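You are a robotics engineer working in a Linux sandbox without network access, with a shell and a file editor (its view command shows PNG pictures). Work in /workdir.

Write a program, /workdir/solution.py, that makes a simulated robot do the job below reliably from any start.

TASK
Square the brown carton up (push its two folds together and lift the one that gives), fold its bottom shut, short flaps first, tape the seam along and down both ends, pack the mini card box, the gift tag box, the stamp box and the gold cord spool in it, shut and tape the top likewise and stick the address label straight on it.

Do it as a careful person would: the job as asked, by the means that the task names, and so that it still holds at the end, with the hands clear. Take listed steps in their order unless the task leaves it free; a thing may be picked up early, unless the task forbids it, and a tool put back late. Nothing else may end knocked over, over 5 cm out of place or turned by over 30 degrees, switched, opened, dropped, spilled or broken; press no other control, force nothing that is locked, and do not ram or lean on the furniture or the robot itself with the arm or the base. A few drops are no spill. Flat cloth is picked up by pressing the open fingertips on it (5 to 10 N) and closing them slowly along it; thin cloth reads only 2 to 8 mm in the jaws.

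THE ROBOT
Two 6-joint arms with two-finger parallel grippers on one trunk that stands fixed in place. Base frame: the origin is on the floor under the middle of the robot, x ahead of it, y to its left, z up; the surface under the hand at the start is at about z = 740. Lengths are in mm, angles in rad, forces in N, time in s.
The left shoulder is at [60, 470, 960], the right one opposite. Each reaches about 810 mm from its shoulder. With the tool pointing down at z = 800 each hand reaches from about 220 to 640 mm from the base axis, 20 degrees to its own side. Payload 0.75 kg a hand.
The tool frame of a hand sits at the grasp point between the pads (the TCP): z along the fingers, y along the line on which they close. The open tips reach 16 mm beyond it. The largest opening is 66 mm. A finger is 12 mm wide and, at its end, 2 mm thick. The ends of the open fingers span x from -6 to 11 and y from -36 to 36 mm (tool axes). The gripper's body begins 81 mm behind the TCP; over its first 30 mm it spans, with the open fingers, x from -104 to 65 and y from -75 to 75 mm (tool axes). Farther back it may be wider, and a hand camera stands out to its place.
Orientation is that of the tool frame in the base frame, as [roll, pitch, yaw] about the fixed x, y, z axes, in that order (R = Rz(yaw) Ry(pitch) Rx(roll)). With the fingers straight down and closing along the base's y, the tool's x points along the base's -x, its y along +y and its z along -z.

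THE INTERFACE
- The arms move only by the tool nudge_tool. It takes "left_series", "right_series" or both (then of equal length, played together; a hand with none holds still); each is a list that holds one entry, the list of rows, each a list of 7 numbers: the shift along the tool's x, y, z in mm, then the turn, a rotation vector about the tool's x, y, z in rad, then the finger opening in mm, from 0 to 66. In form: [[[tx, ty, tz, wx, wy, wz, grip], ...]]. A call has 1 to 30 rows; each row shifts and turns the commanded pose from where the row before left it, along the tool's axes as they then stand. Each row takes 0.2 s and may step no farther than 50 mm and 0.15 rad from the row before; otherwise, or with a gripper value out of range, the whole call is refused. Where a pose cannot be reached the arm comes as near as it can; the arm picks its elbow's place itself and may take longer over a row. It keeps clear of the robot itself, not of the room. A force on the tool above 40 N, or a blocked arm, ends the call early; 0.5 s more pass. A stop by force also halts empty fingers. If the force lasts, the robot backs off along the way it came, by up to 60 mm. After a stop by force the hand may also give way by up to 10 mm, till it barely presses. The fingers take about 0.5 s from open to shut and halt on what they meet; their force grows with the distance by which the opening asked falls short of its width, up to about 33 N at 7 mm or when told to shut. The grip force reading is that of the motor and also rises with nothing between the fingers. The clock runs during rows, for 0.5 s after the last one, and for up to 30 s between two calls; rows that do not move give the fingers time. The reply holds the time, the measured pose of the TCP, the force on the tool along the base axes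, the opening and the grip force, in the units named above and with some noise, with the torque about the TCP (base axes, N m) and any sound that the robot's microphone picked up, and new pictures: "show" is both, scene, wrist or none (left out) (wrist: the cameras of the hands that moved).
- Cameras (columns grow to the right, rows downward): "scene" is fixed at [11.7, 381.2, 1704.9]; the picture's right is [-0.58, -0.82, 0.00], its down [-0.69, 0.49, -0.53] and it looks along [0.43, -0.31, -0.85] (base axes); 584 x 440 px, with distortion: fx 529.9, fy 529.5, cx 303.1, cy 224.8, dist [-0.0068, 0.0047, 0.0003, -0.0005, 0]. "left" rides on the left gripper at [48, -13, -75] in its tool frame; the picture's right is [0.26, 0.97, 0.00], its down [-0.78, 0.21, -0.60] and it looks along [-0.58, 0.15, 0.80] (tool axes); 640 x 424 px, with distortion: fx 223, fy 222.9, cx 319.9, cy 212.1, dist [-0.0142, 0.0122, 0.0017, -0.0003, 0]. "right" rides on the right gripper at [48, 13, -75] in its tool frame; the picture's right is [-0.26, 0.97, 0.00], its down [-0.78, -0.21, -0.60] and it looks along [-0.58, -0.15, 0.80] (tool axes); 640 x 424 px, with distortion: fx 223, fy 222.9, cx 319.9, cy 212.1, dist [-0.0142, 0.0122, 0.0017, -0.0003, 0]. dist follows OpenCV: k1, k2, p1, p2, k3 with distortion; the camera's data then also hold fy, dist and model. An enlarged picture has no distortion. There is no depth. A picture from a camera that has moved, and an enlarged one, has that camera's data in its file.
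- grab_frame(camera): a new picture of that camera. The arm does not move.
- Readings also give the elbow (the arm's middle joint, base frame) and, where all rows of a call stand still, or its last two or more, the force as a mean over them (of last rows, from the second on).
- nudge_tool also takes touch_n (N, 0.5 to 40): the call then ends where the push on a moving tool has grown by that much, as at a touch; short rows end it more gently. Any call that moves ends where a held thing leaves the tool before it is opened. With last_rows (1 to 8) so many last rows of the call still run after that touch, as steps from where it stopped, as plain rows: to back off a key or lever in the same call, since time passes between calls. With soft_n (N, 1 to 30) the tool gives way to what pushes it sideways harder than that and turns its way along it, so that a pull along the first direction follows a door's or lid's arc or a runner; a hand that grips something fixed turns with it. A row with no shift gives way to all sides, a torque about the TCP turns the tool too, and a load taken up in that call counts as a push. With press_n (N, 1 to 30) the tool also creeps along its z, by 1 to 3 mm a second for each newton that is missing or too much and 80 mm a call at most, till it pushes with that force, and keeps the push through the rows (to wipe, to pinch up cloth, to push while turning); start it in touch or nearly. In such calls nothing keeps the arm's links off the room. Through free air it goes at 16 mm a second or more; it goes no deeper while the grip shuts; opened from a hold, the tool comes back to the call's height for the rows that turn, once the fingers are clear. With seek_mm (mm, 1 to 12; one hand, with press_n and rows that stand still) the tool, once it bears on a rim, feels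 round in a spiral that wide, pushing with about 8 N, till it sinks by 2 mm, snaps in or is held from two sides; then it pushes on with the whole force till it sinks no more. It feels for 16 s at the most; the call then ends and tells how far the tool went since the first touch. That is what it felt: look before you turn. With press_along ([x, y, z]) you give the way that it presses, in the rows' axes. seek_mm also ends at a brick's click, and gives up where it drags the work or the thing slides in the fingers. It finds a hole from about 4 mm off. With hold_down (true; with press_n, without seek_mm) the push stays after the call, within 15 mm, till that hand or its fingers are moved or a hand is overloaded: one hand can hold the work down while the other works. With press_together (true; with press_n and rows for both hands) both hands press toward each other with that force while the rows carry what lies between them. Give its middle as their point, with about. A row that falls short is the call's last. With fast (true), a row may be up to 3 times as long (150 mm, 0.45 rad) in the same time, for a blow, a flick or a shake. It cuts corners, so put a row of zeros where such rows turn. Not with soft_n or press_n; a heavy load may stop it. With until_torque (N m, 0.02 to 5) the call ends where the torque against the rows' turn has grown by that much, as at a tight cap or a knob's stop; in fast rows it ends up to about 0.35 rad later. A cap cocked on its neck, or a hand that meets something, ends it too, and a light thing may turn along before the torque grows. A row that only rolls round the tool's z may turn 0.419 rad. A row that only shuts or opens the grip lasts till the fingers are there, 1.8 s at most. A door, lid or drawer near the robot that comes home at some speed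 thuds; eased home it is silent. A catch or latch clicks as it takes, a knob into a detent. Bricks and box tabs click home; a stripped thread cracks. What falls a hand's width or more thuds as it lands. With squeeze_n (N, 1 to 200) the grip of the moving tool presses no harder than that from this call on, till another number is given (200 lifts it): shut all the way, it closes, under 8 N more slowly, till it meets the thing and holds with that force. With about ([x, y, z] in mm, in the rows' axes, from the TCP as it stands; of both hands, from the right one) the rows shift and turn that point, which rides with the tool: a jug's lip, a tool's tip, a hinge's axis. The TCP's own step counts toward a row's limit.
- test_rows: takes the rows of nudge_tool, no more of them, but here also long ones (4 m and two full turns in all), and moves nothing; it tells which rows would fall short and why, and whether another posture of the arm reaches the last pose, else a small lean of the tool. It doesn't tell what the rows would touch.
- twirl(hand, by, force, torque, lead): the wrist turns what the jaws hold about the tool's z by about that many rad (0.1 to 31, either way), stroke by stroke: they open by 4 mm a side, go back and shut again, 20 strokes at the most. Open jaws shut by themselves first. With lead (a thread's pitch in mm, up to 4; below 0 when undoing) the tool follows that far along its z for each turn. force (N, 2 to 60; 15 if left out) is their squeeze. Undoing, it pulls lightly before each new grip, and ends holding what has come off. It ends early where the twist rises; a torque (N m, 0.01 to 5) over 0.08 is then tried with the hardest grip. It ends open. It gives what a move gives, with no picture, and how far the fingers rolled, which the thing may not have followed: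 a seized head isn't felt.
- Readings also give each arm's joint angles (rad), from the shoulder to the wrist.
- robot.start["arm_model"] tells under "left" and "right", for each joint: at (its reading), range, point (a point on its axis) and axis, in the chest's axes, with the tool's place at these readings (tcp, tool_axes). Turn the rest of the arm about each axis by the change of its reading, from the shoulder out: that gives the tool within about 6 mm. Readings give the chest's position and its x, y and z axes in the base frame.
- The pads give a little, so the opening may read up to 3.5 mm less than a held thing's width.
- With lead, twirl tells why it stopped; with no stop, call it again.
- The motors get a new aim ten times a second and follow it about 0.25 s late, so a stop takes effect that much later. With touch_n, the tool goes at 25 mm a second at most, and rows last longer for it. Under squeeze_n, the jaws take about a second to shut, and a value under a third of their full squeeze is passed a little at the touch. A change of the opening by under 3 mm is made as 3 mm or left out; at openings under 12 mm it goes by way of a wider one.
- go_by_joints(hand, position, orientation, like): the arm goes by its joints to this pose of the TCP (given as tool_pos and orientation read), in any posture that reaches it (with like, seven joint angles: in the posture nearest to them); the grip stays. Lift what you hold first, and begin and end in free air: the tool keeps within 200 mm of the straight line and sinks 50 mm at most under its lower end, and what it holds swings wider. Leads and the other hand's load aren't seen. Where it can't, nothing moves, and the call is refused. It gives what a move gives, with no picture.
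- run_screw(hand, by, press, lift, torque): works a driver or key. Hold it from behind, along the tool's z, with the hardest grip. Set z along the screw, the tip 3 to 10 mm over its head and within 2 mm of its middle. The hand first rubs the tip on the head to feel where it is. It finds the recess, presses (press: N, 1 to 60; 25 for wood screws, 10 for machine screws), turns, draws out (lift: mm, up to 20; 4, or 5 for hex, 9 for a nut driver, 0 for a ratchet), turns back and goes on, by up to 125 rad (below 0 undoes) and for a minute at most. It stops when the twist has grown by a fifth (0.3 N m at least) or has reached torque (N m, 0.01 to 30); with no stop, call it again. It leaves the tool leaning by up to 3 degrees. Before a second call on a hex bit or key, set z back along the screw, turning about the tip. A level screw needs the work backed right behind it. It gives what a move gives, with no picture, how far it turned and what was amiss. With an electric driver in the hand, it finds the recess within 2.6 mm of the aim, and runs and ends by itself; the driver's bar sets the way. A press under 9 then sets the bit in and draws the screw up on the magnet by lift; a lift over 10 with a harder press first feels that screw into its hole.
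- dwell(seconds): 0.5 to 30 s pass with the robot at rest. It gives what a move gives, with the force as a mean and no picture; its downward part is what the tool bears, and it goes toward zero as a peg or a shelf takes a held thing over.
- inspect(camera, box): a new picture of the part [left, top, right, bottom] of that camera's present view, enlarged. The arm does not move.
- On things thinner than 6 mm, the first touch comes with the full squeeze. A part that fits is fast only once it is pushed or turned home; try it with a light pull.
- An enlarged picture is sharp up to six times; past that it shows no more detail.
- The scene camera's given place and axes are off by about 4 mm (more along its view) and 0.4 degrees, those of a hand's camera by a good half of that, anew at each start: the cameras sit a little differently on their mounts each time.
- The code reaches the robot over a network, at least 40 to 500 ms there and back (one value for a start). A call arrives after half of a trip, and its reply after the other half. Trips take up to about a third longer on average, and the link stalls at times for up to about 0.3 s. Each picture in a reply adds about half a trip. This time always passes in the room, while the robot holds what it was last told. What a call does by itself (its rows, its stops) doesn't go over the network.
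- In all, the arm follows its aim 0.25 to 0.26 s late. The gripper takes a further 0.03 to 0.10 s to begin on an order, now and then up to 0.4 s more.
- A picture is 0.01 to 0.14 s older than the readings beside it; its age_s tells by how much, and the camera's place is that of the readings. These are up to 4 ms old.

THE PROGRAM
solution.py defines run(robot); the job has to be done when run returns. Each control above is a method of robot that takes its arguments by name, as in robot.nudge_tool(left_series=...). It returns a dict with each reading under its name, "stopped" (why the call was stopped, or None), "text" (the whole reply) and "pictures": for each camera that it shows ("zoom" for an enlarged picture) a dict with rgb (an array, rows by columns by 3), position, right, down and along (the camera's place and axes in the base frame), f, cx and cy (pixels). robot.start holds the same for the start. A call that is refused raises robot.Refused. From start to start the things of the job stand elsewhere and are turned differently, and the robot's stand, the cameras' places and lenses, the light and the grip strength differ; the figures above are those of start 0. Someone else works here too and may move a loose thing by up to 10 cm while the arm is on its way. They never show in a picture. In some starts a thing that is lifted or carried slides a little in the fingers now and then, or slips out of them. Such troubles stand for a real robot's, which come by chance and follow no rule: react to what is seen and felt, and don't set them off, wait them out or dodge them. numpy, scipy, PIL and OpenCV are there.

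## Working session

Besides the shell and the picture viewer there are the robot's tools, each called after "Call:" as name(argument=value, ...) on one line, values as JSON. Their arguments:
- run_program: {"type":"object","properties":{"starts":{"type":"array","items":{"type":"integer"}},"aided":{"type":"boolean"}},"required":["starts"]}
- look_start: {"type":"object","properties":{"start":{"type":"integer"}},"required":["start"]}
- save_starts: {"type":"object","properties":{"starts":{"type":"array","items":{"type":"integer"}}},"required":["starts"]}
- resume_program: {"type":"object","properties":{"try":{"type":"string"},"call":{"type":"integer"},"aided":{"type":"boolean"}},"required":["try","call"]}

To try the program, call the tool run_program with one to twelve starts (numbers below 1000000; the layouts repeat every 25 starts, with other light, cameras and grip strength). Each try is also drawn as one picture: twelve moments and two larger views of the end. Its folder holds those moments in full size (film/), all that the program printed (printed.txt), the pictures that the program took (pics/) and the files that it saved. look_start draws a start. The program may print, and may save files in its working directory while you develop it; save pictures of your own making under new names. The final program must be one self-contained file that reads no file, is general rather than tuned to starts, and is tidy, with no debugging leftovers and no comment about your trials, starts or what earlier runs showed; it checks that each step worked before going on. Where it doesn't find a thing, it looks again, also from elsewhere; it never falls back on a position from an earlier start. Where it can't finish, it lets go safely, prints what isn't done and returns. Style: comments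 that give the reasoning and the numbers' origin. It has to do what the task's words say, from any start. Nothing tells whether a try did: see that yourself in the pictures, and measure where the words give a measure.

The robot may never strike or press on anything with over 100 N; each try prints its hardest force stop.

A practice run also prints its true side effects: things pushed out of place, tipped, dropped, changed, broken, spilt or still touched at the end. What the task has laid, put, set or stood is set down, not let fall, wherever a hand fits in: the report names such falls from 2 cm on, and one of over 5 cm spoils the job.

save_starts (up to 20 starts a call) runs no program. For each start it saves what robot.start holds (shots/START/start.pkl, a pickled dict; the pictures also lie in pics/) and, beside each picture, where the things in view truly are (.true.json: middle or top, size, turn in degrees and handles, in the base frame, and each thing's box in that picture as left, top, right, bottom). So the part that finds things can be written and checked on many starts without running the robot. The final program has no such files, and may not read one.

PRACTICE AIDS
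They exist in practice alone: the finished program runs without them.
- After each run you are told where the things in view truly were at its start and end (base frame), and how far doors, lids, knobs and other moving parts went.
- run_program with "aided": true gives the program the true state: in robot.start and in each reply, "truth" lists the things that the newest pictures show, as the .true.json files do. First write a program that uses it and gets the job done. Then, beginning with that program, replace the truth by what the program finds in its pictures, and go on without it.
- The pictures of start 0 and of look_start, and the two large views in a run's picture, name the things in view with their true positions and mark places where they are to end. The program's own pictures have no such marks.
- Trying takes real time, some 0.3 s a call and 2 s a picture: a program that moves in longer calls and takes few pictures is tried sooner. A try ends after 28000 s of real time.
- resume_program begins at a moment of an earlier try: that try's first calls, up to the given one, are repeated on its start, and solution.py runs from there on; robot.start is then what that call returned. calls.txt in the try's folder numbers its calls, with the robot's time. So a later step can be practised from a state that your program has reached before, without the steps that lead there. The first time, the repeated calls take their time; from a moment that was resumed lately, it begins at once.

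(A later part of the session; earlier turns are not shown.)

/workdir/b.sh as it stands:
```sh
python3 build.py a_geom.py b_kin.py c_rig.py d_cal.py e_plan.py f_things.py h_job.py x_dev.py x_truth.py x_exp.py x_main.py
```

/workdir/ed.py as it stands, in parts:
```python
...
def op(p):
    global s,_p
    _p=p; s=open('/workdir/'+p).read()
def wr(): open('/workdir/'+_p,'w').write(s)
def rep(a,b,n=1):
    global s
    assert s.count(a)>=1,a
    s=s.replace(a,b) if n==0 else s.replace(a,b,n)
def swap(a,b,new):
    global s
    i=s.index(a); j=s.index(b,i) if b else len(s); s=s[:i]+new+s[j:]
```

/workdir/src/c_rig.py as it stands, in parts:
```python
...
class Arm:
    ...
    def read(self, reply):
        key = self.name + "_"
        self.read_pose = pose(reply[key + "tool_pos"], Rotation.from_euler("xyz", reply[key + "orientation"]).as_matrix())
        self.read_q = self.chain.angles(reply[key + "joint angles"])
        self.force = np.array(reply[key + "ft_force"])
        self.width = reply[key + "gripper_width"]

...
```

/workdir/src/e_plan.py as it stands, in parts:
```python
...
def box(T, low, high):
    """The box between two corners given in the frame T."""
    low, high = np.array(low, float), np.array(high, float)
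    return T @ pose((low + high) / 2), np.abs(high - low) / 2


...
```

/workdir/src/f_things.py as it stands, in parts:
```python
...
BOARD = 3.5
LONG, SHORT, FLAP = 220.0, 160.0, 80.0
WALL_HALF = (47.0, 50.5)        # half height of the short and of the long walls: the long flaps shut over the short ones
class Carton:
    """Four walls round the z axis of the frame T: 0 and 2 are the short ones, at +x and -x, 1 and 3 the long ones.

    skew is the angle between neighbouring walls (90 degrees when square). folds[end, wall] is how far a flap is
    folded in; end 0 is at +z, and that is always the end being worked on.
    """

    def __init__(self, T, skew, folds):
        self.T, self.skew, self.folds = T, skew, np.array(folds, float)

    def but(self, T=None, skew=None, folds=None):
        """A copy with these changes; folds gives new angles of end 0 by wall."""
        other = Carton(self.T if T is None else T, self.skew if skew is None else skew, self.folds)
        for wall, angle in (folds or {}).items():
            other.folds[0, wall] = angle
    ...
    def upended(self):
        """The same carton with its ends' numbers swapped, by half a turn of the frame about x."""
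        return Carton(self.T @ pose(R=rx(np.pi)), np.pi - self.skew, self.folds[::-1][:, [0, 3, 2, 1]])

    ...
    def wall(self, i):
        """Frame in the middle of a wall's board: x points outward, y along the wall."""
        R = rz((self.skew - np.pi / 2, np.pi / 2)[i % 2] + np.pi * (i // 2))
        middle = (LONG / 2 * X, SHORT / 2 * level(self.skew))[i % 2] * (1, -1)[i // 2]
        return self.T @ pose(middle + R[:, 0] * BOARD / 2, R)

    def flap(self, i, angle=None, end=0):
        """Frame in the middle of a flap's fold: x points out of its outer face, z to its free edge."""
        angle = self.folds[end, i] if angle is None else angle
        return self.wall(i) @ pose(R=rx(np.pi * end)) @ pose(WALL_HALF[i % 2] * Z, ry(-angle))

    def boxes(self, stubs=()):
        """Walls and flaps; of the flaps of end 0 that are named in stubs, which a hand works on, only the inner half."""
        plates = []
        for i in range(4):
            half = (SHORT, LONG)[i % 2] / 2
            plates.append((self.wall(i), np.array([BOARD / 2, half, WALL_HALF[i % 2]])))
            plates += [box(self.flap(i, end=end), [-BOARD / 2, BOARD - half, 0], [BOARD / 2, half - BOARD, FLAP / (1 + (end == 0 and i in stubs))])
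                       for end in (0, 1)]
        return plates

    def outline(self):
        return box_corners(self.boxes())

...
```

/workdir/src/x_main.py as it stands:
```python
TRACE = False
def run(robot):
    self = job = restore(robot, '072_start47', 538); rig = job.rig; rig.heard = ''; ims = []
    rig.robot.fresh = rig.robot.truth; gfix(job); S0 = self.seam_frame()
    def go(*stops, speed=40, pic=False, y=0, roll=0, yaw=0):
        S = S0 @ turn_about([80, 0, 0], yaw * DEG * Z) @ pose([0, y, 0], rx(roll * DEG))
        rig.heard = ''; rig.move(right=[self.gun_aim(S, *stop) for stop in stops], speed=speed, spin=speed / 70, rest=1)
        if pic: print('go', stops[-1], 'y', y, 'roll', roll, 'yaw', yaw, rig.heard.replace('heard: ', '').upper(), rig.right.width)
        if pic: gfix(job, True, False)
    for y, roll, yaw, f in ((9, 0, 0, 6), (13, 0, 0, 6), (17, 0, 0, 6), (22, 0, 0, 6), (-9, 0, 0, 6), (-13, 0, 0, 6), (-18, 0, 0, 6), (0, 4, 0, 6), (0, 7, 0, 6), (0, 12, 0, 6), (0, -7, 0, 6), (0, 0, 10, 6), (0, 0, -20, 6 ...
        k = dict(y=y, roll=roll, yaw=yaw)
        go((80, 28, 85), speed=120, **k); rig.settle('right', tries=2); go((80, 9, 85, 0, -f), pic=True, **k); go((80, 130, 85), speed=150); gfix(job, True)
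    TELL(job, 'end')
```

```bash
cd /workdir && cat src/c_rig.py && cat src/e_plan.py
```

```text
# ---------------------------------------------------------------------------
# Pictures and motion.
# ---------------------------------------------------------------------------
TABLE = 740.0
ROW_S = 0.2
OPEN = 66.0
# The soft joints yield to torque (rad per N m) and trail their command by their friction (rad).
JOINT_GIVE = np.array([0.13, 0.13, 0.12, 0.9, 0.7, 2.0]) * DEG
JOINT_YIELD = np.array([0.75, 0.28, 0.25, 0.9, 0.7, 2.5]) * DEG
JOINT_DRAG = np.array([0.27, 0.6, 0.48, 0.12, 0.13, 0.28]) * DEG


def camera_pose(picture):
    u, _, vt = np.linalg.svd(np.column_stack([picture["right"], picture["down"], picture["along"]]))
    return pose(picture["position"], u @ vt)


class View:
    """A picture without distortion and the pose of its camera (x right, y down, z along)."""

    def __init__(self, picture, T, name):
        self.T, self.name = T, name
        self.f, self.centre = float(picture["f"]), np.array([picture["cx"], picture["cy"]]) - 0.5   # counted from pixel middles
        self.rgb = np.ascontiguousarray(picture["rgb"])
        if picture.get("dist") is not None:
            K = np.array([[self.f, 0, self.centre[0]], [0, picture["fy"], self.centre[1]], [0, 0, 1]])
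            even = K.copy()
            even[1, 1] = self.f
            maps = cv2.initUndistortRectifyMap(K, np.array(picture["dist"], float), None, even, self.rgb.shape[1::-1], cv2.CV_32FC1)
            self.rgb = cv2.remap(self.rgb, *maps, cv2.INTER_CUBIC, borderMode=cv2.BORDER_REPLICATE)
        self.size = np.array(self.rgb.shape[1::-1])

    @property
    def eye(self):
        return self.T[:3, 3]

    def project(self, P):
        Q = (np.asarray(P, float) - self.eye) @ self.T[:3, :3]
        return self.f * Q[..., :2] / np.maximum(Q[..., 2:], 1.0) + self.centre

    def rays(self, uv):
        xy = (np.asarray(uv, float) - self.centre) / self.f
        d = np.concatenate([xy, np.ones_like(xy[..., :1])], -1) @ self.T[:3, :3].T
        return d / np.linalg.norm(d, axis=-1, keepdims=True)

    def hit(self, uv, height):
        """Where the rays of these pixels cross a level plane."""
        d = self.rays(uv)
        return self.eye + d * ((height - self.eye[2]) / np.minimum(d[..., 2:], -1e-3))

    def holds(self, uv, margin=2):
        return ((uv >= margin) & (uv <= self.size - 1 - margin)).all(-1)


def sample(image, uv):
    """Values of an image at pixel places of any array shape."""
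    flat = np.clip(uv, -9, 9999).astype(np.float32).reshape(-1, 2)
    n = len(flat)
    grid = np.concatenate([flat, np.zeros((-n % 512, 2), np.float32)]).reshape(-1, 512, 2)
    values = cv2.remap(image, grid, None, cv2.INTER_LINEAR)
    return values.reshape(-1, *image.shape[2:])[:n].reshape(uv.shape[:-1] + image.shape[2:])


class Arm:
    """What is known of one arm. `aim` is where the tool should truly be, `command` what the robot holds."""

    def __init__(self, name, start):
        self.name = name
        self.chain = Chain(start["arm_model"][name], np.array(start["chest position"]))
        self.offset = np.zeros(6)       # true minus read joint angles, from the calibration
        self.mount = np.eye(4)          # the camera's true pose in its stated pose
        self.load = None                # mass (kg) and middle (tool frame) of what the hand holds
        self.carried = None             # balls that cover it
        self.flipped = False            # whether the wrist is bent backward
        self.grip = OPEN
        self.read(start)
        self.resume()

    def read(self, reply):
        key = self.name + "_"
        self.read_pose = pose(reply[key + "tool_pos"], Rotation.from_euler("xyz", reply[key + "orientation"]).as_matrix())
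        self.read_q = self.chain.angles(reply[key + "joint angles"])
        self.force = np.array(reply[key + "ft_force"])
        self.width = reply[key + "gripper_width"]

    def resume(self):
        """Go on from where the arm stands, as the robot does after a stop."""
        self.aim_q = self.q
        self.command = self.read_pose
        self.drag = np.zeros(6)
        self.bias = np.zeros(6)

    @property
    def q(self):
        return self.read_q + self.offset

    @property
    def now(self):
        return self.chain.forward(self.q)

    @property
    def aim(self):
        return self.chain.forward(self.aim_q)

    def solve(self, T):
        """Angles for a tool pose, with the wrist bent the way that it is now."""
        return self.chain.inverse(T, flip=self.flipped)

    def order(self, q):
        """The pose to command so that the joints truly come to q, in spite of sag and friction."""
        self.drag = np.clip(self.drag + 4 * (q - self.aim_q), -JOINT_DRAG, JOINT_DRAG)
        self.bias = self.bias * np.exp(-np.abs(q - self.aim_q).max())
        self.aim_q = q
        own = self.chain.weight(q)
        sag = JOINT_GIVE * own + JOINT_YIELD * (self.chain.weight(q, self.load) - own)
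        return self.chain.forward(q - self.offset - sag + self.drag + self.bias)

    def pressing(self, T, force, point=(0, 0, 16)):
        """The aim that leaves the tool at T while this point of it pushes with the force (N, base frame)."""
        q = self.solve(T)
        torque = self.chain.jacobian(q).T @ np.r_[force, np.cross(T[:3, :3] @ point, force)] / 1000
        return self.chain.forward(q + JOINT_YIELD * torque)

    def row(self, q):
        step = inv(self.command) @ self.order(q)
        shift, turn = step[:3, 3], rotvec(step[:3, :3])
        cut = min(1.0, 49.0 / (np.linalg.norm(shift) + 1e-9), 0.147 / (np.linalg.norm(turn) + 1e-9))
        shift, turn = np.round(shift * cut, 1), np.round(turn * cut, 3)
        self.command = self.command @ pose(shift, rot(turn))
        return shift.tolist() + turn.tolist() + [float(self.grip)]


class Rig:
    """The robot, moved and seen in true coordinates."""

    def __init__(self, robot):
        self.robot = robot
        self.arms = {h: Arm(h, robot.start) for h in HANDS}
        self.left, self.right = self.arms["left"], self.arms["right"]
        self.lenses = {c: {k: v for k, v in p.items() if k != "rgb"} | {"size": p["rgb"].shape[1::-1]}
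                       for c, p in robot.start["pictures"].items()}
        self.scene_pose = camera_pose(self.lenses["scene"])
        self.heard = ""
        for h, arm in self.arms.items():
            arm.camera = inv(arm.read_pose) @ camera_pose(self.lenses[h])

    def call(self, control, **arguments):
        reply = getattr(self.robot, control)(**arguments)
        for h, arm in self.arms.items():
            if h + "_tool_pos" in reply:
                arm.read(reply)
        self.heard += " ".join(line for line in reply["text"].split("\n") if "heard:" in line)
        return reply

    def camera(self, name):
        if name == "scene":
            return self.scene_pose
        arm = self.arms[name]
        return arm.now @ arm.camera @ arm.mount

    def look(self, name, points=None, margin=1.15):
        """A picture; with points, enlarged (6 times at most) so that it just shows them."""
        T, lens = self.camera(name), self.lenses[name]
        if points is not None:
            Q = at(inv(T), points).reshape(-1, 3)
            uv = lens["f"] * Q[:, :2] / np.maximum(Q[:, 2:], 1.0) + [lens["cx"], lens["cy"]]
            size = np.array(lens["size"], float)
            low, high = np.clip(uv.min(0), 0, size), np.clip(uv.max(0), 0, size)
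            half = size / 2 * np.clip(((high - low) / size).max() * margin, 1 / 6, 1)
            if half[0] < 0.45 * size[0]:
                middle = np.clip((low + high) / 2, half, size - half)
                box = np.round(np.r_[middle - half, middle + half]).astype(int).tolist()
                return View(self.call("inspect", camera=name, box=box)["pictures"]["zoom"], T, name)
        return View(self.call("grab_frame", camera=name)["pictures"][name], T, name)

    def play(self, joints, **options):
        """Run the arms through these true joint angles, one row each. Tells whether all rows ran."""
        count = len(next(iter(joints.values())))
        for first in range(0, count, 30):
            series = {h + "_series": [[self.arms[h].row(q) for q in qs[first:first + 30]]] for h, qs in joints.items()}
            reply = self.call("nudge_tool", **series, **options)
            if reply["stopped"] or "out of reach" in reply["text"]:
                print("stopped:", reply["stopped"] or "out of reach")
                for h in joints:
                    self.arms[h].resume()
                    self.jump(h, self.arms[h].q)
                return False
        return True

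    def move(self, speed=150.0, spin=0.6, rest=0, squeeze=None, **paths):
        """Straight moves through the given poses; both hands pass their poses at the same moments."""
        paths = {h: [self.arms[h].aim] + (list(p) if isinstance(p, list) else [p]) for h, p in paths.items()}
        legs = max(len(p) for p in paths.values())
        paths = {h: p + p[-1:] * (legs - len(p)) for h, p in paths.items()}
        steps = np.array([[gap(a, b) for a, b in zip(p, p[1:])] for p in paths.values()]).max(0)
        clock = np.r_[0, np.cumsum(np.maximum((steps / [speed, spin]).max(1), 1e-3))]
        # Every corner of a long leg gets a row of its own; short legs are run through.
        marks = [0.0]
        for a, b in zip(clock, clock[1:]):
            if b - marks[-1] > 0.6 * ROW_S or b == clock[-1]:
                marks += np.linspace(marks[-1], b, int(np.ceil((b - marks[-1]) / ROW_S - 0.05)) + 1 or 2)[1:].tolist() or [b]
        joints = {}
        for h, path in paths.items():
            chain, q, joints[h] = self.arms[h].chain, self.arms[h].aim_q, []
            for t in marks[1:] + marks[-1:] * rest:
                k = min(np.searchsorted(clock, t - 1e-9) - 1, legs - 2)
                q = chain.inverse(blend(path[k], path[k + 1], (t - clock[k]) / (clock[k + 1] - clock[k])), q)
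                joints[h].append(q)
        return self.play(joints, **({} if squeeze is None else {"squeeze_n": squeeze}))

    def rows_of(self, rest=0, pace=0.45, **ways):
        """Postures, one a row, that take the arms through these true joint angles and end together."""
        joints = {}
        for h, way in ways.items():
            arm, joints[h] = self.arms[h], []
            for a, b in zip([arm.aim_q] + way, way):
                poses = [arm.chain.forward(k) for k in np.linspace(a, b, 9)]
                far, turn = np.array([gap(*pair) for pair in zip(poses, poses[1:])]).max(0) * 8
                count = max(np.abs(b - a).max() / (2 * pace * ROW_S), far / (100 * pace), turn / (0.3 * pace))
                joints[h] += list(np.linspace(a, b, int(count) + 3)[1:])
        count = max(len(qs) for qs in joints.values()) + 1 + rest
        return {h: qs + qs[-1:] * (count - len(qs)) for h, qs in joints.items()}

    def jump(self, hand, q):
        """Let the robot plan the way to these true joint angles; this may change the wrist posture."""
        arm = self.arms[hand]
        arm.bias = np.zeros(6)
        T = arm.order(q)
        try:
            reply = self.call("go_by_joints", hand=hand, position=T[:3, 3].tolist(), like=arm.chain.reading(q - arm.offset),
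                              orientation=Rotation.from_matrix(T[:3, :3]).as_euler("xyz").tolist())
        except self.robot.Refused as refusal:
            reply = {"stopped": str(refusal)}
        if reply["stopped"]:
            print("stopped:", reply["stopped"])
            arm.resume()
            return False
        arm.command = T
        arm.aim_q = arm.chain.inverse(arm.aim, arm.q)
        return True

    def settle(self, *hands, tolerance=1.2, tries=3):
        """In free air, trim the commands till the tools stand at their aims."""
        for _ in range(tries):
            late = [self.arms[h] for h in hands if gap(self.arms[h].now, self.arms[h].aim) @ np.array([1, 100]) > tolerance + 0.5]
            if not late:
                return
            for arm in late:
                error = arm.aim_q - arm.q
                error[np.abs(error) < 0.0012] = 0
                arm.bias = arm.bias + 0.8 * error
                arm.drag = np.where(error == 0, arm.drag, np.sign(error) * JOINT_DRAG)
            self.play({arm.name: [arm.aim_q] * 3 for arm in late})

    def fingers(self, squeeze=None, rows=4, **widths):
        for h, width in widths.items():
            self.arms[h].grip = width
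        self.play({h: [self.arms[h].aim_q] * rows for h in widths}, **({} if squeeze is None else {"squeeze_n": squeeze}))


# ---------------------------------------------------------------------------
# Keeping clear. An arm is covered by balls, everything else by boxes (pose, half size).
# ---------------------------------------------------------------------------
TIP = 16.0      # the fingertips reach this far beyond the TCP


def tip_pose(point, R):
    """Tool pose that has the middle of its fingertips at this point."""
    return pose(np.asarray(point, float) - TIP * R[:, 2], R)


def box(T, low, high):
    """The box between two corners given in the frame T."""
    low, high = np.array(low, float), np.array(high, float)
    return T @ pose((low + high) / 2), np.abs(high - low) / 2


def cylinder(T, radius, low, high):
    """As box, round the z axis of T; its half size has only two numbers."""
    return T @ pose((low + high) / 2 * Z), np.array([radius, (high - low) / 2])


def placed(T, solids):
    return [(T @ F, half) for F, half in solids]


def box_corners(boxes):
    signs = np.array([[i, j, k] for i in (-1, 1) for j in (-1, 1) for k in (-1, 1)])
    return np.concatenate([at(T, signs * half) for T, half in boxes])


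def hand_balls(width, side):
    """Rows of x, y, z, radius (tool frame) and the clearance wanted, which is least near the fingertips."""
    balls = [(2, j * width / 2, TIP - 3, 6, -12) for j in (-1, 1)]      # the tips themselves are meant to touch
    for back in (9, 16, 25, 36, 50, 66, 82):
        # Seen in the hand cameras: a finger widens and thickens by 0.39 mm for each mm behind its tip.
        wide, thick = min(4 + 0.39 * back, 28), min(2 + 0.39 * back, 26)
        balls += [(i * (wide - thick / 2), j * (width + thick) / 2, TIP - back, thick / 2, 0.12 * (back - 9))
                  for i in (-1, 0, 1) for j in (-1, 1)]
    balls += [(x, y, -86, 14, 10) for x in (-8, 8) for y in (-62, -40, -14, 14, 40, 62)]               # rail
    balls += [(x, y, -78, 5, 10) for x in (-16, 16) for y in (-71, 71)]
    balls += [(56, -13 * side, -81, 15, 10), (35, -13 * side, -95, 14, 10)]                            # camera
    balls += [(x, y, z, 20, 10) for x in (-50, -74, -98) for y in (-9, 9) for z in (-108, -132)]       # bracket
    balls += [(0, 0, -120, 28, 12), (0, 0, -160, 38, 12), (0, 0, -200, 44, 12)]                        # wrist
    return np.array(balls, float)


def arm_balls(arm, Q, width=None, laden=True):
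    """Middles (postures x balls x 3), radii and wanted clearances of an arm and of what it carries."""
    chain, Q = arm.chain, np.atleast_2d(Q)
    hand = hand_balls(arm.grip if width is None else width, chain.side)
    if laden and arm.carried is not None:
        hand = np.vstack([hand, arm.carried])
    upper = Rotation.from_euler("ZY", np.c_[Q[:, 0], Q[:, 1] + chain.crook]).as_matrix()
    fore = Rotation.from_euler("ZY", np.c_[Q[:, 0], Q[:, 1] + Q[:, 2]]).as_matrix()
    R = fore @ Rotation.from_euler("ZYZ", Q[:, 3:]).as_matrix()
    elbow = chain.shoulder + chain.upper * upper[:, :, 2]
    wrist = elbow + chain.fore * fore[:, :, 2]
    share = np.linspace(0, 0.84, 6)[None, :, None]
    middles = np.concatenate([wrist[:, None] + (hand[:, :3] + chain.hand * Z) @ R.transpose(0, 2, 1),
                              elbow[:, None] + share * (wrist - elbow)[:, None]], 1)
    return middles, np.r_[hand[:, 3], [42.0] * 6], np.r_[hand[:, 4], [15.0] * 6]


class Obstacles:
    def __init__(self, boxes, other=None):
        """other: the balls of the other arm, as arm_balls gives them for one posture."""
        self.frames = np.array([inv(T)[:3] for T, _ in boxes])
        self.halves = np.array([half for _, half in boxes])
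        self.other = other

    def beside(self, other):
        both = copy.copy(self)
        both.other = other
        return both

    def distance(self, P):
        """From each point to the nearest obstacle; below zero inside one."""
        local = (P @ self.frames[:, :, :3].reshape(-1, 3).T).reshape(P.shape[:-1] + (-1, 3)) + self.frames[:, :, 3]
        beyond = np.abs(local) - self.halves
        d = (np.linalg.norm(np.maximum(beyond, 0), axis=-1) + np.minimum(beyond.max(-1), 0)).min(-1)
        if self.other is not None:
            middles, radii, _ = self.other
            apart = cdist(P.reshape(-1, 3), middles[0]) - radii - 12     # the robot keeps a margin to itself
            d = np.minimum(d, apart.min(-1).reshape(d.shape))
        return d

    def crowding(self, balls):
        """For each posture, by how much (mm) the arm comes nearer than it should."""
        middles, radii, wanted = balls
        return (radii + wanted - self.distance(middles)).max(-1)


def leans(z, spread, step=10):
    """Directions up to `spread` degrees from z, each with a cost that is 1 at 30 degrees."""
    R = axes(z, x=[0.3, 0.1, 1])
    return [((tilt / 30) ** 2, R @ rz(a) @ ry(tilt * DEG) @ Z) for tilt in np.arange(0, spread + 1, step)
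            for a in np.linspace(0, 2 * np.pi, max(1, round(360 * np.sin(tilt * DEG) / step)), endpoint=False)]


def stances(z, spread, closing=None, step=10):
    """Tool rotations that lean from z, with costs; they close as nearly as can be along `closing`, or any way."""
    if closing is not None:
        return [(cost, axes(d, y=s * np.asarray(closing))) for cost, d in leans(z, spread, step) for s in (1, -1)]
    return [(cost, axes(d, x=[0.3, 0.1, 1]) @ rz(a * DEG)) for cost, d in leans(z, spread, step) for a in range(0, 360, 30)]


def strain(arm, q):
    """Cost of a posture near a joint stop, near the stretched arm or with the wrist straight."""
    chain = arm.chain
    room = min(chain.room(q), chain.room(q - arm.offset), abs(q[4]) - 8 * DEG) / DEG
    spare = (chain.upper + chain.fore) * (1 - np.cos((q[2] - chain.crook) / 2))       # mm of reach that are left
    return 100.0 if room < 4 or spare < 12 else max(0.0, 18 - room, (32 - spare) * 0.8) ** 2 / 150


def choose(arm, options, path, scenes, width=None, limit=12.0, steady=True):
    """The best of the options (cost, choice): path(choice) gives tool poses, each to keep clear of its scene.

    Returns the cost and the choice; 3 mm of missing clearance cost as much as a lean of 30 degrees.
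    """
    best, chosen, known = limit, None, {}

    def rate(k, T):
        key = (k, T.round(3).tobytes())      # many options share their first or their last pose
        if key not in known:
            q = arm.solve(T)
            cost = strain(arm, q)
            if cost < best:
                scene = scenes if isinstance(scenes, Obstacles) else scenes[k]
                cost += max(0.0, scene.crowding(arm_balls(arm, q, width))[0]) / 3
            known[key] = cost, q
        return known[key]

    for cost, choice in sorted(options, key=lambda option: option[0]):
        if cost >= best:
            break
        poses, worst, Q = path(choice), 0.0, {}
        for k in [0, len(poses) - 1] + list(range(1, len(poses) - 1)):
            extra, Q[k] = rate(k, poses[k])
            worst = max(worst, extra)
            if cost + worst >= best:
                break
        else:
            steps = np.abs(np.diff([Q[k] for k in sorted(Q)], axis=0))
            cost += worst + 0.03 * np.abs(Q[0] - arm.aim_q).sum() + 0.1 * steps.sum() + 100 * (steady and (steps > 1.2).any())
            if cost < best:
                best, chosen = cost, choice
    return best, chosen


def choose_both(arms, tasks, scenes, width=None, limit=12.0):
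    """As choose, for two arms that move together; tasks has options and path by hand. Each has first pick once."""
    best, chosen = 2 * limit, None
    for first, second in (HANDS, HANDS[::-1]):
        cost, choice = choose(arms[first], *tasks[first], scenes, width, min(limit, best))
        if choice is None:
            break
        shared = [scene.beside(arm_balls(arms[first], arms[first].solve(T), width)) for scene, T in zip(scenes, tasks[first][1](choice))]
        more, other = choose(arms[second], *tasks[second], shared, width, min(limit, best - cost))
        if other is not None:
            best, chosen = cost + more, {first: choice, second: other}
    return best, chosen


def route(arm, goal, scene):
    """Postures through which the arm gets to the goal. Each of its balls keeps 15 mm more than wanted (20 mm at least),
    except near the ends, where it may be as close as it is there."""
    start = arm.aim_q
    ends, radii, wanted = arm_balls(arm, [start, goal])
    spare = scene.distance(ends) - radii - 2

    def free(a, b):
        middles = arm_balls(arm, np.linspace(a, b, int(np.abs(a - b).max() / 0.035) + 3))[0]
        needed = (spare + 0.06 * np.linalg.norm(middles[:, None] - ends, axis=-1)).min(1)
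        return bool((scene.distance(middles) - radii >= np.minimum(np.maximum(wanted + 15, 20), needed)).all())

    def length(*postures):
        return sum(np.linalg.norm((a - b) * [1, 1, 1, 0.4, 0.4, 0.3]) for a, b in zip(postures, postures[1:]))

    if free(start, goal):
        return [goal]
    dice = np.random.default_rng(0)
    for scatter in (0.25, 0.5):
        # Ways round lie mostly above the straight way, where shoulder and elbow are drawn up.
        stops = start + dice.uniform(-0.1, 1.1, (120, 1)) * (goal - start) + scatter * dice.normal([0, -0.7, -0.4, 0, 0, 0], 1, (120, 6))
        stops = sorted((q for q in stops if arm.chain.room(q) > 0.1 and q[4] * np.sign(goal[4]) > 0.25), key=lambda q: length(start, q, goal))
        outs, ins = [], []
        for q in stops:
            out, home = free(start, q), free(q, goal)
            if out and home:
                return [q, goal]
            outs += [q] * out
            ins += [q] * home
        for a, b in sorted(((a, b) for a in outs for b in ins), key=lambda pair: length(start, *pair, goal))[:60]:
            if free(a, b):
                return [a, b, goal]
    raise Trouble("the %s arm finds no free way" % arm.name)
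```

```bash
cd /workdir && cat src/x_truth.py src/x_dev.py src/x_exp.py src/main_std.txt; cat pl.py p6.py p3.py sv.py
```

```text
WALLS = ('right', 'back', 'left', 'front')
def sym(c, k):
    """the 4 relabelings of a carton (each is its own inverse)"""
    if k & 1: c = c.upended()
    if k & 2: c = Carton(c.T @ pose(R=rz(np.pi)), c.skew, c.folds[:, [2, 3, 0, 1]], c.taped)
    return c
def true_carton(guess, T):
    def res(x, c0):
        c = Carton(c0.T @ pose(x[:3], rot(x[3:6] / 100)), c0.skew + x[6] / 100, c0.folds); r = [x * 0.003]
        for i, w in enumerate(WALLS):
            t = T.get('brown carton' if i == 3 else 'brown carton %s wall' % w)
            if t: r.append(c.wall(i)[:3, 3] - t['centre'])
            if t and 'axis' in t: r.append(30 * np.cross(c.T[:3, 2], t['axis']))
            if t and i in (0, 2): r.append([2 * (c.skew / DEG - t['now'])])
            if t and i == 1: r.append([2 * (180 - c.skew / DEG - t['now'])])
            for e, n in enumerate(('bottom', 'top')):
                t = T.get('brown carton %s %s flap' % (w, n))
                if t: r += [c.flap(i, end=e)[:3, 3] - t['pivot'], 0.5 * (at(c.flap(i, t['now'] * DEG, e), [0, 0, 40]) - t['centre'])]
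        return np.concatenate(r)
    fits = [(least_squares(res, np.zeros(7), args=(sym(guess, k),), method='lm' if len(res(np.zeros(7), guess)) > 7 else 'trf'), k) for k in range(4)]
    f, k = min(fits, key=lambda f: f[0].cost + 1e-3 * (f[0].x ** 2).sum()); c0 = sym(guess, k); x = f.x
    c = Carton(c0.T @ pose(x[:3], rot(x[3:6] / 100)), c0.skew + x[6] / 100, c0.folds, c0.taped); seen = np.zeros((2, 4))
    for i, w in enumerate(WALLS):
        for e, n in enumerate(('bottom', 'top')):
            t = T.get('brown carton %s %s flap' % (w, n))
            if t: c.folds[e, i] = t['now'] * DEG; seen[e, i] = 1
    return sym(c, k), sym(Carton(c.T, c.skew, seen), k).folds, f.cost
def cstr(c, seen=np.ones((2, 4))):
    f = lambda e: ','.join('%d' % round(a / DEG) if s else '?' for a, s in zip(c.folds[e], seen[e]))
    return 'K%s hd %.0f up%s skew %.0f F0[%s] F1[%s]' % (np.round(c.T[:3, 3]), heading(c.T[:3, 0]) / DEG, np.round(c.T[2, :3] / DEG), c.skew / DEG, f(0), f(1))
def TELL(job, label, guess=None, look=True):
    rig = job.rig
    if look: rig.look('scene')
    c, seen, cost = true_carton(guess or job.carton, rig.robot.fresh)
    s = '%s [%d] %s' % (label, rig.robot.n, cstr(c, seen)) + (' cost %.0f' % cost if cost > 12 else '')
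    for h, a in rig.arms.items(): s += ' |%s d%s w%.0f' % (h[0], np.round(a.now[:3, 3] - a.aim[:3, 3]), a.width)
    print(re.sub(r'\.(?=[ \]])', '', re.sub(r' +', ' ', s)).replace('[ ', '[').replace('-0 ', '0 ').replace('-0]', '0]'))
    return c
def NOTE(*a):
    def f(v):
        if isinstance(v, np.ndarray) and v.shape == (3, 3): return 'z%s y%s' % (np.round(v[:, 2], 2), np.round(v[:, 1], 2))
        if isinstance(v, tuple): return '(' + ','.join(f(u) for u in v) + ')'
        return '%.2f' % v if isinstance(v, float) else str(v)
    print('  ', *map(f, a))
def true_things(job, T):
    fr = lambda t: pose([*t['centre'][:2], TABLE], rz(t['yaw'] * DEG))
    for n, k, top in (('goods tray', 'tray', 10), ('label feeder', 'feeder', 78), ('shirt basket', 'basket', 125)):
        if n in T: s = np.array(T[n]['size']) / 2; job.things[k] = [box(fr(T[n]), [-s[0], -s[1], 0], [s[0], s[1], top])]
    if 'red tape gun' in T: job.G = fr(T['red tape gun']) @ pose([142, -48.5, 30]); job.things['gun'] = gun_boxes(job.G)
    if 'address label' in T: a = (T['address label']['yaw'] + 90) * DEG; job.label = pose(np.array(T['address label']['centre']) - 57 * level(a), rz(a))
    job.goods = getattr(job, 'goods', {})
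    for n in GOODS:
        if n in T: job.goods[n] = shifted(fr(T[n]), (T[n]['foot_top_z'][0] - TABLE) * Z); job.things[n] = good_boxes(n, job.goods[n])
    if 'brown carton' in T and job.carton is None: job.carton = lying_carton(fr(T['brown carton']), 2 * DEG)
def leaflet_box(job, P):
    m = np.median(P, 0); n = np.linalg.svd(P - m)[2][2]; n *= -np.sign(n[0])
    job.things['leaflet'] = [box(pose(m, axes(n, y=Z)), [-230, -170, -5], [230, 170, 5])]
def WHY(arm, poses, scenes, width=0.0):
    Q = []
    for T in poses: Q.append(arm.solve(T))
    M, r, w = arm_balls(arm, Q, width); out = []
    for k, (m, q) in enumerate(zip(M, Q)):
        sc = scenes if isinstance(scenes, Obstacles) else scenes[k]
        s = r + w - sc.distance(m); i = s.argmax()
        if s[i] > 1 or strain(arm, q) > 0.3: out.append('#%d short %.0f ball%s at%s strain %.1f%s' % (k, s[i], np.round(at(inv(poses[k]), m[i])).astype(int), np.round(m[i]).astype(int), strain(arm, q), np.round(q / DEG).astype(int)))
    for o in out[:4]: print('      ', re.sub(' +', ' ', o))
def GOOD(job, name, label):
    rig = job.rig; rig.look('left'); t = rig.robot.fresh.get(name); a = rig.left
    print('   ', label, t and (t['centre'], 'in carton', np.round(at(inv(job.carton.T), t['centre'])), t['yaw'], t['tilt'], t['foot_top_z']), 'd', np.round(a.now[:3, 3] - a.aim[:3, 3]), 'w', a.width)
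TRACE = True

def LAB(job, label):
    rig = job.rig; rig.look('scene', at(job.seam_frame(), [[i * 130, j * 100, k] for i in (-1, 1) for j in (-1, 1) for k in (-20, 40)])); t = rig.robot.fresh.get('address label'); c = rig.robot.fresh.get('brown carton')
    print('   ', label, rig.robot.n, t and (np.round(at(inv(job.seam_frame()), t['centre'])), t['yaw'], t['tilt'], t['foot_top_z']), c and (c['centre'], c['yaw']), *['%s d%s' % (h[0], np.round(a.now[:3, 3] - a.aim[:3, 3])) for h, a in rig.arms.items()])

def RECORD(job, kind, views, **more):
    rig = job.rig; T = dict(rig.robot.since)
    keep('see_%03d' % rig.robot.n, dict(kind=kind, views=views, truth=T, job=job, **more)); return T
def SEE_CARTON(job, kind, views, guess):
    T = RECORD(job, kind, views, guess=guess)
    c, seen, cost = true_carton(guess, T)
    if kind != 'confirm': print('%s [%d] %s' % (kind, job.rig.robot.n, re.sub(r'\.(?=[ \]])', '', re.sub(' +', ' ', cstr(c, seen)))) + (' cost %.0f' % cost if cost > 12 else ''), 'off %.0f' % np.linalg.norm(c.outline() - guess.outline(), axis=1).max())
    return c
def _note_moves(job, T):
    for n, t in T.items():
        was = job.__dict__.setdefault('seen_at', {}).get(n)
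        if 'carton' not in n and 'centre' in t:
            if was is not None and np.linalg.norm(np.array(t['centre']) - was) > 8: print('   MOVED', n, was, t['centre'])
            job.seen_at[n] = t['centre']
def SEE_ALL(job, views):
    rig = job.rig; T = RECORD(job, 'survey', views); T = rig.robot.truth
    print('   missing', [n for n in ['brown carton', 'goods tray', 'label feeder', 'shirt basket', 'red tape gun', 'address label', *GOODS] if n not in T])
    true_things(job, T); _note_moves(job, T); job.see_carton()
def SEE_GUN(job, kind, views):
    T = RECORD(job, kind, views); T = {n: T[n] for n in T if n == 'red tape gun'}; true_things(job, T); _note_moves(job, T)
def SEE_GOODS(job, kind, views):
    T = RECORD(job, kind, views); T = {n: T[n] for n in T if n in job.goods}; true_things(job, T); _note_moves(job, T)
def SEE_LABEL(job, kind, views):
    T = RECORD(job, kind, views); T = {n: T[n] for n in T if n in ('address label', 'label feeder')}; true_things(job, T); _note_moves(job, T)
def SEE_PACKED(job, kind, views): RECORD(job, kind, views)
def SEE_HELD(job, kind, views):
    job.rig.robot.fresh = RECORD(job, kind, views); gfix(job)
TRACE = False

import re, pickle, os, sys, json, traceback, time as _time
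np.set_printoptions(linewidth=200, suppress=True, precision=2)
_dbg = []
def DEBUG(d): _dbg.append(d)
class Spy:
    """Counts calls and keeps the newest truth."""
    def __init__(self, robot, n=0):
        self._r, self.n, self.start, self.Refused, self.truth, self.log = robot, n, robot.start, robot.Refused, {}, []
        self.since = {}; self._take(robot.start)
    def _take(self, r):
        self.last = r
        if 'time_s' in r: self.t = r['time_s']
        if r.get('pictures'):
            self.fresh = {t['name']: t for t in r.get('truth') or []}
            self.truth.update(self.fresh); self.since.update(self.fresh)
        else: self.since = {}
    def __getattr__(self, name):
        f = getattr(self._r, name)
        def g(**kw):
            r = f(**kw); self.n += 1; self._take(r)
            extra = [l for l in r['text'].split('\n') if not re.fullmatch(r'stops so far: \d+, the hardest at \d+ N', l) and not l.startswith(('left_', 'right_', 'time_s', 'chest', 'left joints', 'right joints'))]
            if name == 'nudge_tool' and extra: print('   [call %d] %s' % (self.n, ' | '.join(extra)[:300]))
            return r
        return g
def dump(obj):
    if isinstance(obj, (Rig, Arm, Chain, View)) or type(obj).__name__ in ('Job', 'Carton', 'Gun'):
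        return ('#obj', type(obj).__name__, {k: dump(v) for k, v in obj.__dict__.items() if k not in ('robot', 'left', 'right') and not callable(v)})
    if isinstance(obj, dict): return {k: dump(v) for k, v in obj.items()}
    if isinstance(obj, (list, tuple)): return type(obj)(dump(v) for v in obj)
    return obj
def undump(d):
    if isinstance(d, tuple) and len(d) == 3 and isinstance(d[0], str) and d[0] == '#obj':
        o = object.__new__(globals()[d[1]]); o.__dict__.update(undump(d[2]))
        if d[1] == 'Arm': o.__dict__.setdefault('flipped', False)
        if d[1] == 'Carton': o.__dict__.setdefault('taped', (False, bool(o.folds[1, 1] > 1)))
        if d[1] == 'Rig': o.left, o.right = o.arms['left'], o.arms['right']
        return o
    if isinstance(d, dict): return {k: undump(v) for k, v in d.items()}
    if isinstance(d, (list, tuple)): return type(d)(undump(v) for v in d)
    return d

def checkpoint(job, name):
    """Save the state so that a later run can resume here."""
    n = job.rig.robot.n
    pickle.dump(dump(dict(job=job, n=n, truth=job.rig.robot.truth)), open('ck_%s.pkl' % name, 'wb'))
    print('== checkpoint %s at call %d, t=%.1f' % (name, n, job.rig.robot.t))
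def restore(robot, run, name):
    d = undump(pickle.load(open('/workdir/runs/%s/%s.pkl' % (run, 'ck_' + name if isinstance(name, str) else 'see_%03d' % name), 'rb'))); d.setdefault('n', name)
    job = d['job']; job.rig.robot = Spy(robot, d['n']); job.rig.robot.truth = d['truth'] | job.rig.robot.truth
    for h, a in job.rig.arms.items():
        was = a.read_q; a.read(robot.start)
        if np.abs(was - a.read_q).max() > 0.01: print('!! resume mismatch', h, was, a.read_q)
    return job
def keep(name, obj): pickle.dump(dump(obj), open(name + '.pkl', 'wb'))
def tell(rig, label='', look=True):
    """Print the carton's true state."""
    if look: rig.look('scene')
    T = rig.robot.fresh; s = label + ' [%d]' % rig.robot.n
    if 'brown carton' in T: c = T['brown carton']; s += ' C %s yaw %s tilt %s' % (c['centre'], c['yaw'], c['tilt'])
    if 'brown carton inside' in T: s += ' in %s' % T['brown carton inside']['top']
    for n, t in sorted(T.items()):
        if 'now' in t and abs(t['now']) > 0.5 and n not in ('brown carton back wall',): s += ' %s=%d' % (''.join(w[0] if w not in ('back',) else 'K' for w in n.split()[2:]), t['now'])
    for h, a in rig.arms.items(): s += ' |%s d%s F%s w%.0f' % (h[0], np.round(a.now[:3, 3] - a.aim[:3, 3]), np.round(a.force), a.width)
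    print(s)
def gun_truth(rig):
    t = rig.robot.fresh.get('red tape gun'); return t and {k: t[k] for k in ('centre', 'yaw', 'tilt', 'handles') if k in t}

import builtins
def print(*a, **k):
    if os.path.basename(sys.argv[0]).startswith('robot_link') or 'robot_link' in str(sys.modules.get('__main__')):
        with open('log.txt', 'a') as f: builtins.print(*a, **k, file=f)
        if not str(a[0] if a else '').startswith(('TROUBLE', 'Not done', 'Done')): return
    builtins.print(*a, **k)
def tip(p,z,x=None,y=None): return tip_pose(p,axes(z,x=x,y=y))
def gunpose(p,eps,t=-X):
    a=np.cross(Z,t); return pose(p,axes(a,x=-(np.cos(eps*DEG)*t+np.sin(eps*DEG)*Z)))
def gerr(job):
    rig=job.rig; g=gun_truth(rig); G=rig.right.now@inv(job.grip)
    if g:
        c,h=at(inv(G),g['centre']),at(inv(G),g['handles'][0]); d=c-h
        print('      gun err',np.round(c-[-142,48.5,-1]),'swivel %.1f pry %.1f'%(np.arctan2(d[2],d[0])/DEG,np.arctan2(d[1],d[0])/DEG-10.25),'roller',np.round(G[:3,3]))
def gfix(job,look=False,take=True):
    rig=job.rig
    if look: rig.look('scene')
    g=gun_truth(rig)
    if not g: print('no gun'); return
    H=rig.right.now; P=at(inv(H),[g['centre'],g['handles'][0]]); P0=np.array([[-142,48.5,-1],[-236,33,-1]]); g0=gun_grip(0)
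    def f(x):
        G=inv(g0)@pose(x[:3])@turn_about(GUN_HELD,[0,x[3]/100,x[4]/100]); return G
    x=least_squares(lambda x:np.r_[(at(f(x),P0)-P).ravel(),x[:3]*.1],np.zeros(5)).x
    job.grip=inv(f(x)) if take else job.grip; c=job.carton; far=c.T[:3,0]*np.sign(c.T[0,0]); F=pose(c.T[:3,3],axes(Z,x=far)); G=inv(F)@H@f(x)
    print('      gun t%.0f'%rig.robot.t,np.round(x[:3]),'swivel %.1f pry %.1f'%(-x[3]/100/DEG,x[4]/100/DEG),'roller',np.round(G[:3,3]),'axis',np.round(G[:3,2]/DEG),'elev %.0f'%(np.arctan2(-G[2,0],G[0,0])/DEG),'F',rig.right.force)

def tracer(job, when, snap, step=3):
    """split plays into pieces and call snap() after each while when() holds"""
    rig = job.rig; play = rig.play
    def spy(joints, **o):
        if not when(): return play(joints, **o)
        n = len(next(iter(joints.values())))
        for k in range(0, n, step):
            if not play({h: q[k:k + step] for h, q in joints.items()}, **o): return False
            snap()
        return True
    rig.play = spy
def sheet(ims, cols, size=(320, 240), name='a'):
    ims = [cv2.resize(i, size, interpolation=cv2.INTER_AREA)[..., ::-1] for i in ims]; ims += [ims[0] * 0] * (-len(ims) % cols)
    cv2.imwrite('/workdir/v/%s.png' % name, np.vstack([np.hstack(ims[i:i + cols]) for i in range(0, len(ims), cols)]))
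RESUME = None
STOP = None
def run(robot):
    if RESUME: job = restore(robot, *RESUME[:2]); job.rig.heard = ''
    else:
        job = Job(Spy(robot)); leaflet_box(job, calibrate(job.rig)); checkpoint(job, 'cal')
    steps = job.steps(); names = ['cal'] + [n for n, _ in steps]
    try:
        for name, step in steps[names.index(RESUME[-1]) if RESUME else 0:]:
            step(); checkpoint(job, name)
            if name == STOP: break
    except Trouble as e: print('TROUBLE', e)
exec(open('/workdir/off.py').read())
import time
cv2.setNumThreads(1)
def rec(a):
    p=a.split(':'); return load(glob.glob('runs/%s/see_%03d.pkl'%(p[0].replace('_','_start'),int(p[1])))[0])
def index():
    f='/workdir/index.pkl'; I=pickle.load(open(f,'rb')) if os.path.exists(f) else {}
    for p in sorted(glob.glob('runs/*/see_*.pkl')):
        k=p.split('/')[1].replace('start','')+':'+str(int(p.split('_')[-1][:-4]))
        if k not in I: I[k]=pickle.load(open(p,'rb'))['kind']
    pickle.dump(I,open(f,'wb')); return I
def sights(d): return [Sight(v,d['job'].rig.arms.values()) for v in d['views']]
def others(d,without=()): return [b for n,bs in d['job'].things.items() if n not in ('table','stand','tray')+tuple(without) for b in bs]
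def draw(S,solids,oth=(),truth=None,step=5):
    ims=[]
    for s in S:
        im=s.view.rgb.copy(); im[s.depth<1e3]//=2; im[s.depth<1e3,2]+=60
        for so,c in ((truth,(0,255,0)),(solids,(255,0,255))):
            if so: o=Outline(s,so,so+list(oth),step); dots(im,s.view.project(o.P[s.shows(o.P)]),c,0.9)
        ims.append(im)
    return ims
def pmap(f,ks):
    import multiprocessing as mp
    with mp.Pool(2) as p: return p.map(f,ks,1)
exec(open('/workdir/pl.py').read())
I=index()
fr=lambda t,z:pose([*t['centre'][:2],z],rz(t['yaw']*DEG))
def truth(n,T):
    if n=='gun': t=T.get('red tape gun'); return t and fr(t,TABLE)@pose([139,-50,30])
    if n=='feeder': t=T.get('address label'); return t and fr(t,ON_FEEDER)@pose(R=rz(np.pi/2))@pose(-57*X)
    if n=='tray': t=T.get('goods tray'); return t and fr(t,TABLE)
    t=T.get(n); return t and fr(t,t['foot_top_z'][0])
def err(n,F,T):
    G=truth(n,T)
    if F is None: return '%s NONE'%n[:5]
    if G is None: return '%s ?'%n[:5]
    a=heading(F[:3,0])-heading(G[:3,0]); a=wrap(2*a)/2 if n not in('gun','feeder') else wrap(a)
    return '%s %d,%d,%d/%.0f'%(n[:5],*np.round(F[:3,3]-G[:3,3]),0 if 'spool' in n else a/DEG)
def one(k):
    d=rec(k); S=sights(d); T=d['truth']; out=[]; t=time.time(); job=d['job']
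    if d['kind']=='survey':
        c,sc,sh=search_carton(S,[lying_carton(pose([435,85,TABLE],rz(-np.pi/2)),2*DEG)],[],(110,170),range(-24,25,6)); tr=true_carton(c,T)[0]
        out.append('carton %.0f %.2f %s %.1fs'%(sc,sh,np.round(c.T[:3,3]-tr.T[:3,3]).astype(int),time.time()-t))
        for n,P,reach,turns in [('gun',[610,-300,TABLE+30],(140,200),range(-30,31,6)),('feeder',[340,-440,ON_FEEDER],(130,170),range(-32,33,8)),('tray',[460,350,TABLE],(130,170),range(60,121,6))]+[(n,[450,360,ON_TRAY],(210,210),range(0,180,10) if 'box' in n else [0]) for n in GOODS]:
            out.append(err(n,find([S[n in('gun','feeder')],S[2]],LOOKS[n],pose(P),[],reach,turns),T))
    if d['kind']=='goods':
        for n in job.goods: out.append(err(n,find(S,LOOKS[n],moved(job.goods[n],[50,-60,0,0,0,14]),others(d,[n])+job.carton.boxes(),(120,120),range(0,180,10) if 'box' in n else [0]),T))
    if d['kind'].startswith('good near'):
        n=d['kind'][10:]; out.append(err(n,find(S,LOOKS[n],moved(job.goods[n],[3,-3,0,0,0,2]),others(d,[n])),T))
    if d['kind'].startswith('packed'):
        n=d['kind'][7:]; G=truth(n,T); out.append(err(n,find(S,LOOKS[n],moved(G,[5,-4,1,0,0,3]),job.carton.boxes()),T) if G is not None else 'no truth')
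    if d['kind'] in('gun','gun near'): out.append(err('gun',find(S,LOOKS['gun'],moved(job.G,[3,3,0,0,0,1]),job.carton.boxes()),T))
    if d['kind'] in('label','label near'): out.append(err('feeder',find(S,LOOKS['feeder'],moved(job.label,[3,3,0,0,0,1]),job.carton.boxes()),T))
    return '%s %s: %s (%.1fs)'%(k,d['kind'][:10],'; '.join(out),time.time()-t)
ks=[k for k,v in I.items() if v.startswith(tuple(sys.argv[1:]))]
if sys.argv[1]=='survey': ks=list({k.split('_')[1].split(':')[0]:k for k in ks}.values())
print('\n'.join(pmap(one,ks)))
exec(open('/workdir/pl.py').read())
I=index()
def one(a):
    d=rec(a); S=sights(d); c,sc,sh=fit_carton(S,d['guess'],others(d))
    tr,seen,cost=true_carton(c,d['truth'])
    e=np.r_[c.T[:3,3]-tr.T[:3,3],rotvec(c.T[:3,:3]@tr.T[:3,:3].T)/DEG,(c.skew-tr.skew)/DEG,((c.folds-tr.folds)*seen)[0]/DEG]
    return a,d['kind'],sc,sh,np.linalg.norm(d['guess'].outline()-tr.outline(),axis=1).max(),np.linalg.norm(c.outline()-tr.outline(),axis=1).max(),cost,e
R=pmap(one,[k for k,v in I.items() if v in('carton','confirm','held shut')])
for kind in('carton','confirm','held shut'):
    r=[x for x in R if x[1]==kind]; E=np.array([x[-1] for x in r if x[5]<9])
    print(kind,len(r),'mean',E.mean(0).round(1),'sd',E.std(0).round(1),'share',np.percentile([x[3] for x in r if x[5]<9],[0,5,50]),'score',np.percentile([x[2] for x in r if x[5]<9],[0,5,50]).round())
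    for x in r:
        if x[5]>=8: print('  %s sc %.0f sh %.2f guess off %.0f fit off %.0f cost %.0f'%(x[0],*x[2:7]),x[7].round().astype(int))
# sv.py cols scale run:NNN[:viewidx] ... -> v/a.png
exec(open('/workdir/off.py').read())
ims=[]
for a in sys.argv[3:]:
    p=a.split(':'); d=load(glob.glob('runs/%s/see_%03d.pkl'%(p[0].replace('_','_start'),int(p[1])))[0])
    ims+=[v.rgb for k,v in enumerate(d['views']) if len(p)<3 or str(k) in p[2]]
save('a',ims,int(sys.argv[1]),float(sys.argv[2]))
```

```bash
cd /workdir && cat > /tmp/e.py <<'EOF'
exec(open('/workdir/ed.py').read())
op('src/f_things.py')
rep('''    folded in; end 0 is at +z, and that is always the end being worked on.
''','''    folded in, and taped[end] whether tape lies on that end. End 0 is at +z, and is always the end being worked on.
''')
rep('''    def __init__(self, T, skew, folds):
        self.T, self.skew, self.folds = T, skew, np.array(folds, float)

    def but(self, T=None, skew=None, folds=None):
        """A copy with these changes; folds gives new angles of end 0 by wall."""
        other = Carton(self.T if T is None else T, self.skew if skew is None else skew, self.folds)
''','''    def __init__(self, T, skew, folds, taped=(False, False)):
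        self.T, self.skew, self.folds, self.taped = T, skew, np.array(folds, float), taped

    def but(self, T=None, skew=None, folds=None, taped=None):
        """A copy with these changes; folds (new angles by wall) and taped are those of end 0."""
        other = Carton(self.T if T is None else T, self.skew if skew is None else skew, self.folds,
                       self.taped if taped is None else (taped, self.taped[1]))
''')
rep("self.folds[::-1][:, [0, 3, 2, 1]])","self.folds[::-1][:, [0, 3, 2, 1]], self.taped[::-1])")
swap('    def boxes(self, stubs=()):','    def outline(self):','''    def walls(self):
        return [(self.wall(i), np.array([BOARD / 2, (SHORT, LONG)[i % 2] / 2, WALL_HALF[i % 2]])) for i in range(4)]

    def plate(self, i, angle=None, end=0, length=FLAP):
        half = (SHORT, LONG)[i % 2] / 2 - BOARD
        return box(self.flap(i, angle, end), [-BOARD / 2, -half, 0], [BOARD / 2, half, length])

    def boxes(self, stubs=()):
        """Walls and flaps; of the flaps of end 0 that are named in stubs, which a hand works on, only the inner half."""
        return self.walls() + [self.plate(i, None, end, FLAP / (1 + (end == 0 and i in stubs))) for i in range(4) for end in (0, 1)]

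    def solids(self):
        """All that shows edges. The tape is 48 mm wide and reaches halfway down the walls."""
        x, z = LONG / 2 + BOARD + 0.3, WALL_HALF[1] + BOARD + 0.3
        return self.boxes() + [box(self.T, [-x, -24, 0], [x, 24, sign * z]) for taped, sign in zip(self.taped, (1, -1)) if taped]

''')
wr()
EOF
python3 /tmp/e.py && sed -i 's/f_things.py h_job.py/f_things.py g_see.py h_job.py/' b.sh && cp src/main_std.txt src/x_main.py && sh b.sh && cat off.py | head -20 && export OMP_NUM_THREADS=1 && time python3 p6.py survey
```

```text
# offline access to the library
import os
for _p in sorted(os.listdir('/workdir/src')):
    if _p.endswith('.py') and (_p[0]<'x' or _p in('x_dev.py','x_truth.py','x_exp.py')): exec(compile(open('/workdir/src/'+_p).read(),'/workdir/src/'+_p,'exec'))
def load(p): return undump(pickle.load(open(p,'rb')))
def save(name,ims,cols=3,scale=1):
    H=max(i.shape[0] for i in ims); W=max(i.shape[1] for i in ims)
    ims=[cv2.copyMakeBorder(i,0,H-i.shape[0],0,W-i.shape[1],0) for i in ims]
    while len(ims)%cols: ims.append(np.zeros((H,W,3),np.uint8))
    m=np.vstack([np.hstack(ims[i:i+cols]) for i in range(0,len(ims),cols)])
    if scale!=1: m=cv2.resize(m,None,fx=scale,fy=scale,interpolation=cv2.INTER_AREA if scale<1 else cv2.INTER_CUBIC)
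    cv2.imwrite('/workdir/v/'+name+'.png',m[:,:,::-1])
def dots(im,uv,c=(0,255,255),r=1):
    for u in np.reshape(uv,(-1,2)):
        if abs(u).max()<3e3: cv2.circle(im,(int(u[0]*16),int(u[1]*16)),int(r*16),c,-1,cv2.LINE_AA,4)
import glob
if 'Job' not in globals():
    class Job: pass
def pic(path,rig,name):
    from dv import loadpicmultiprocessing.pool.RemoteTraceback: 
"""
Traceback (most recent call last):
  File "/workdir/p6.py", line 18, in one
    c,sc,sh=search_carton(S,[lying_carton(pose([435,85,TABLE],rz(-np.pi/2)),2*DEG)],[],(110,170),range(-24,25,6)); tr=true_carton(c,T)[0]
            ~~~~~~~~~~~~~^^^^^^^^^^^^^^^^^^^^^^^^^^^^^^^^^^^^^^^^^^^^^^^^^^^^^^^^^^^^^^^^^^^^^^^^^^^^^^^^^^^^^^^^
  File "/workdir/src/g_see.py", line 263, in search_carton
    fits += [fit_carton(sights, guess.but(T=F), others) for F in frames[:2]]
             ~~~~~~~~~~^^^^^^^^^^^^^^^^^^^^^^^^^^^^^^^^
  File "/workdir/src/g_see.py", line 243, in fit_carton
    for wall in (1, 3, 0, 2) * (share > 0.3 and carton.skew > 45 * DEG and not carton.taped[0]):
                ~~~~~~~~~~~~~^~~~~~~~~~~~~~~~~~~~~~~~~~~~~~~~~~~~~~~~~~~~~~~~~~~~~~~~~~~~~~~~~~
TypeError: can't multiply sequence by non-int of type 'numpy.bool'
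"""

The above exception was the direct cause of the following exception:

Traceback (most recent call last):
  File "/workdir/p6.py", line 33, in <module>
    print('\n'.join(pmap(one,ks)))
                    ~~~~^^^^^^^^
  File "<string>", line 24, in pmap
TypeError: can't multiply sequence by non-int of type 'numpy.bool'

real	0m9.883s
user	0m17.344s
sys	0m0.989s
```

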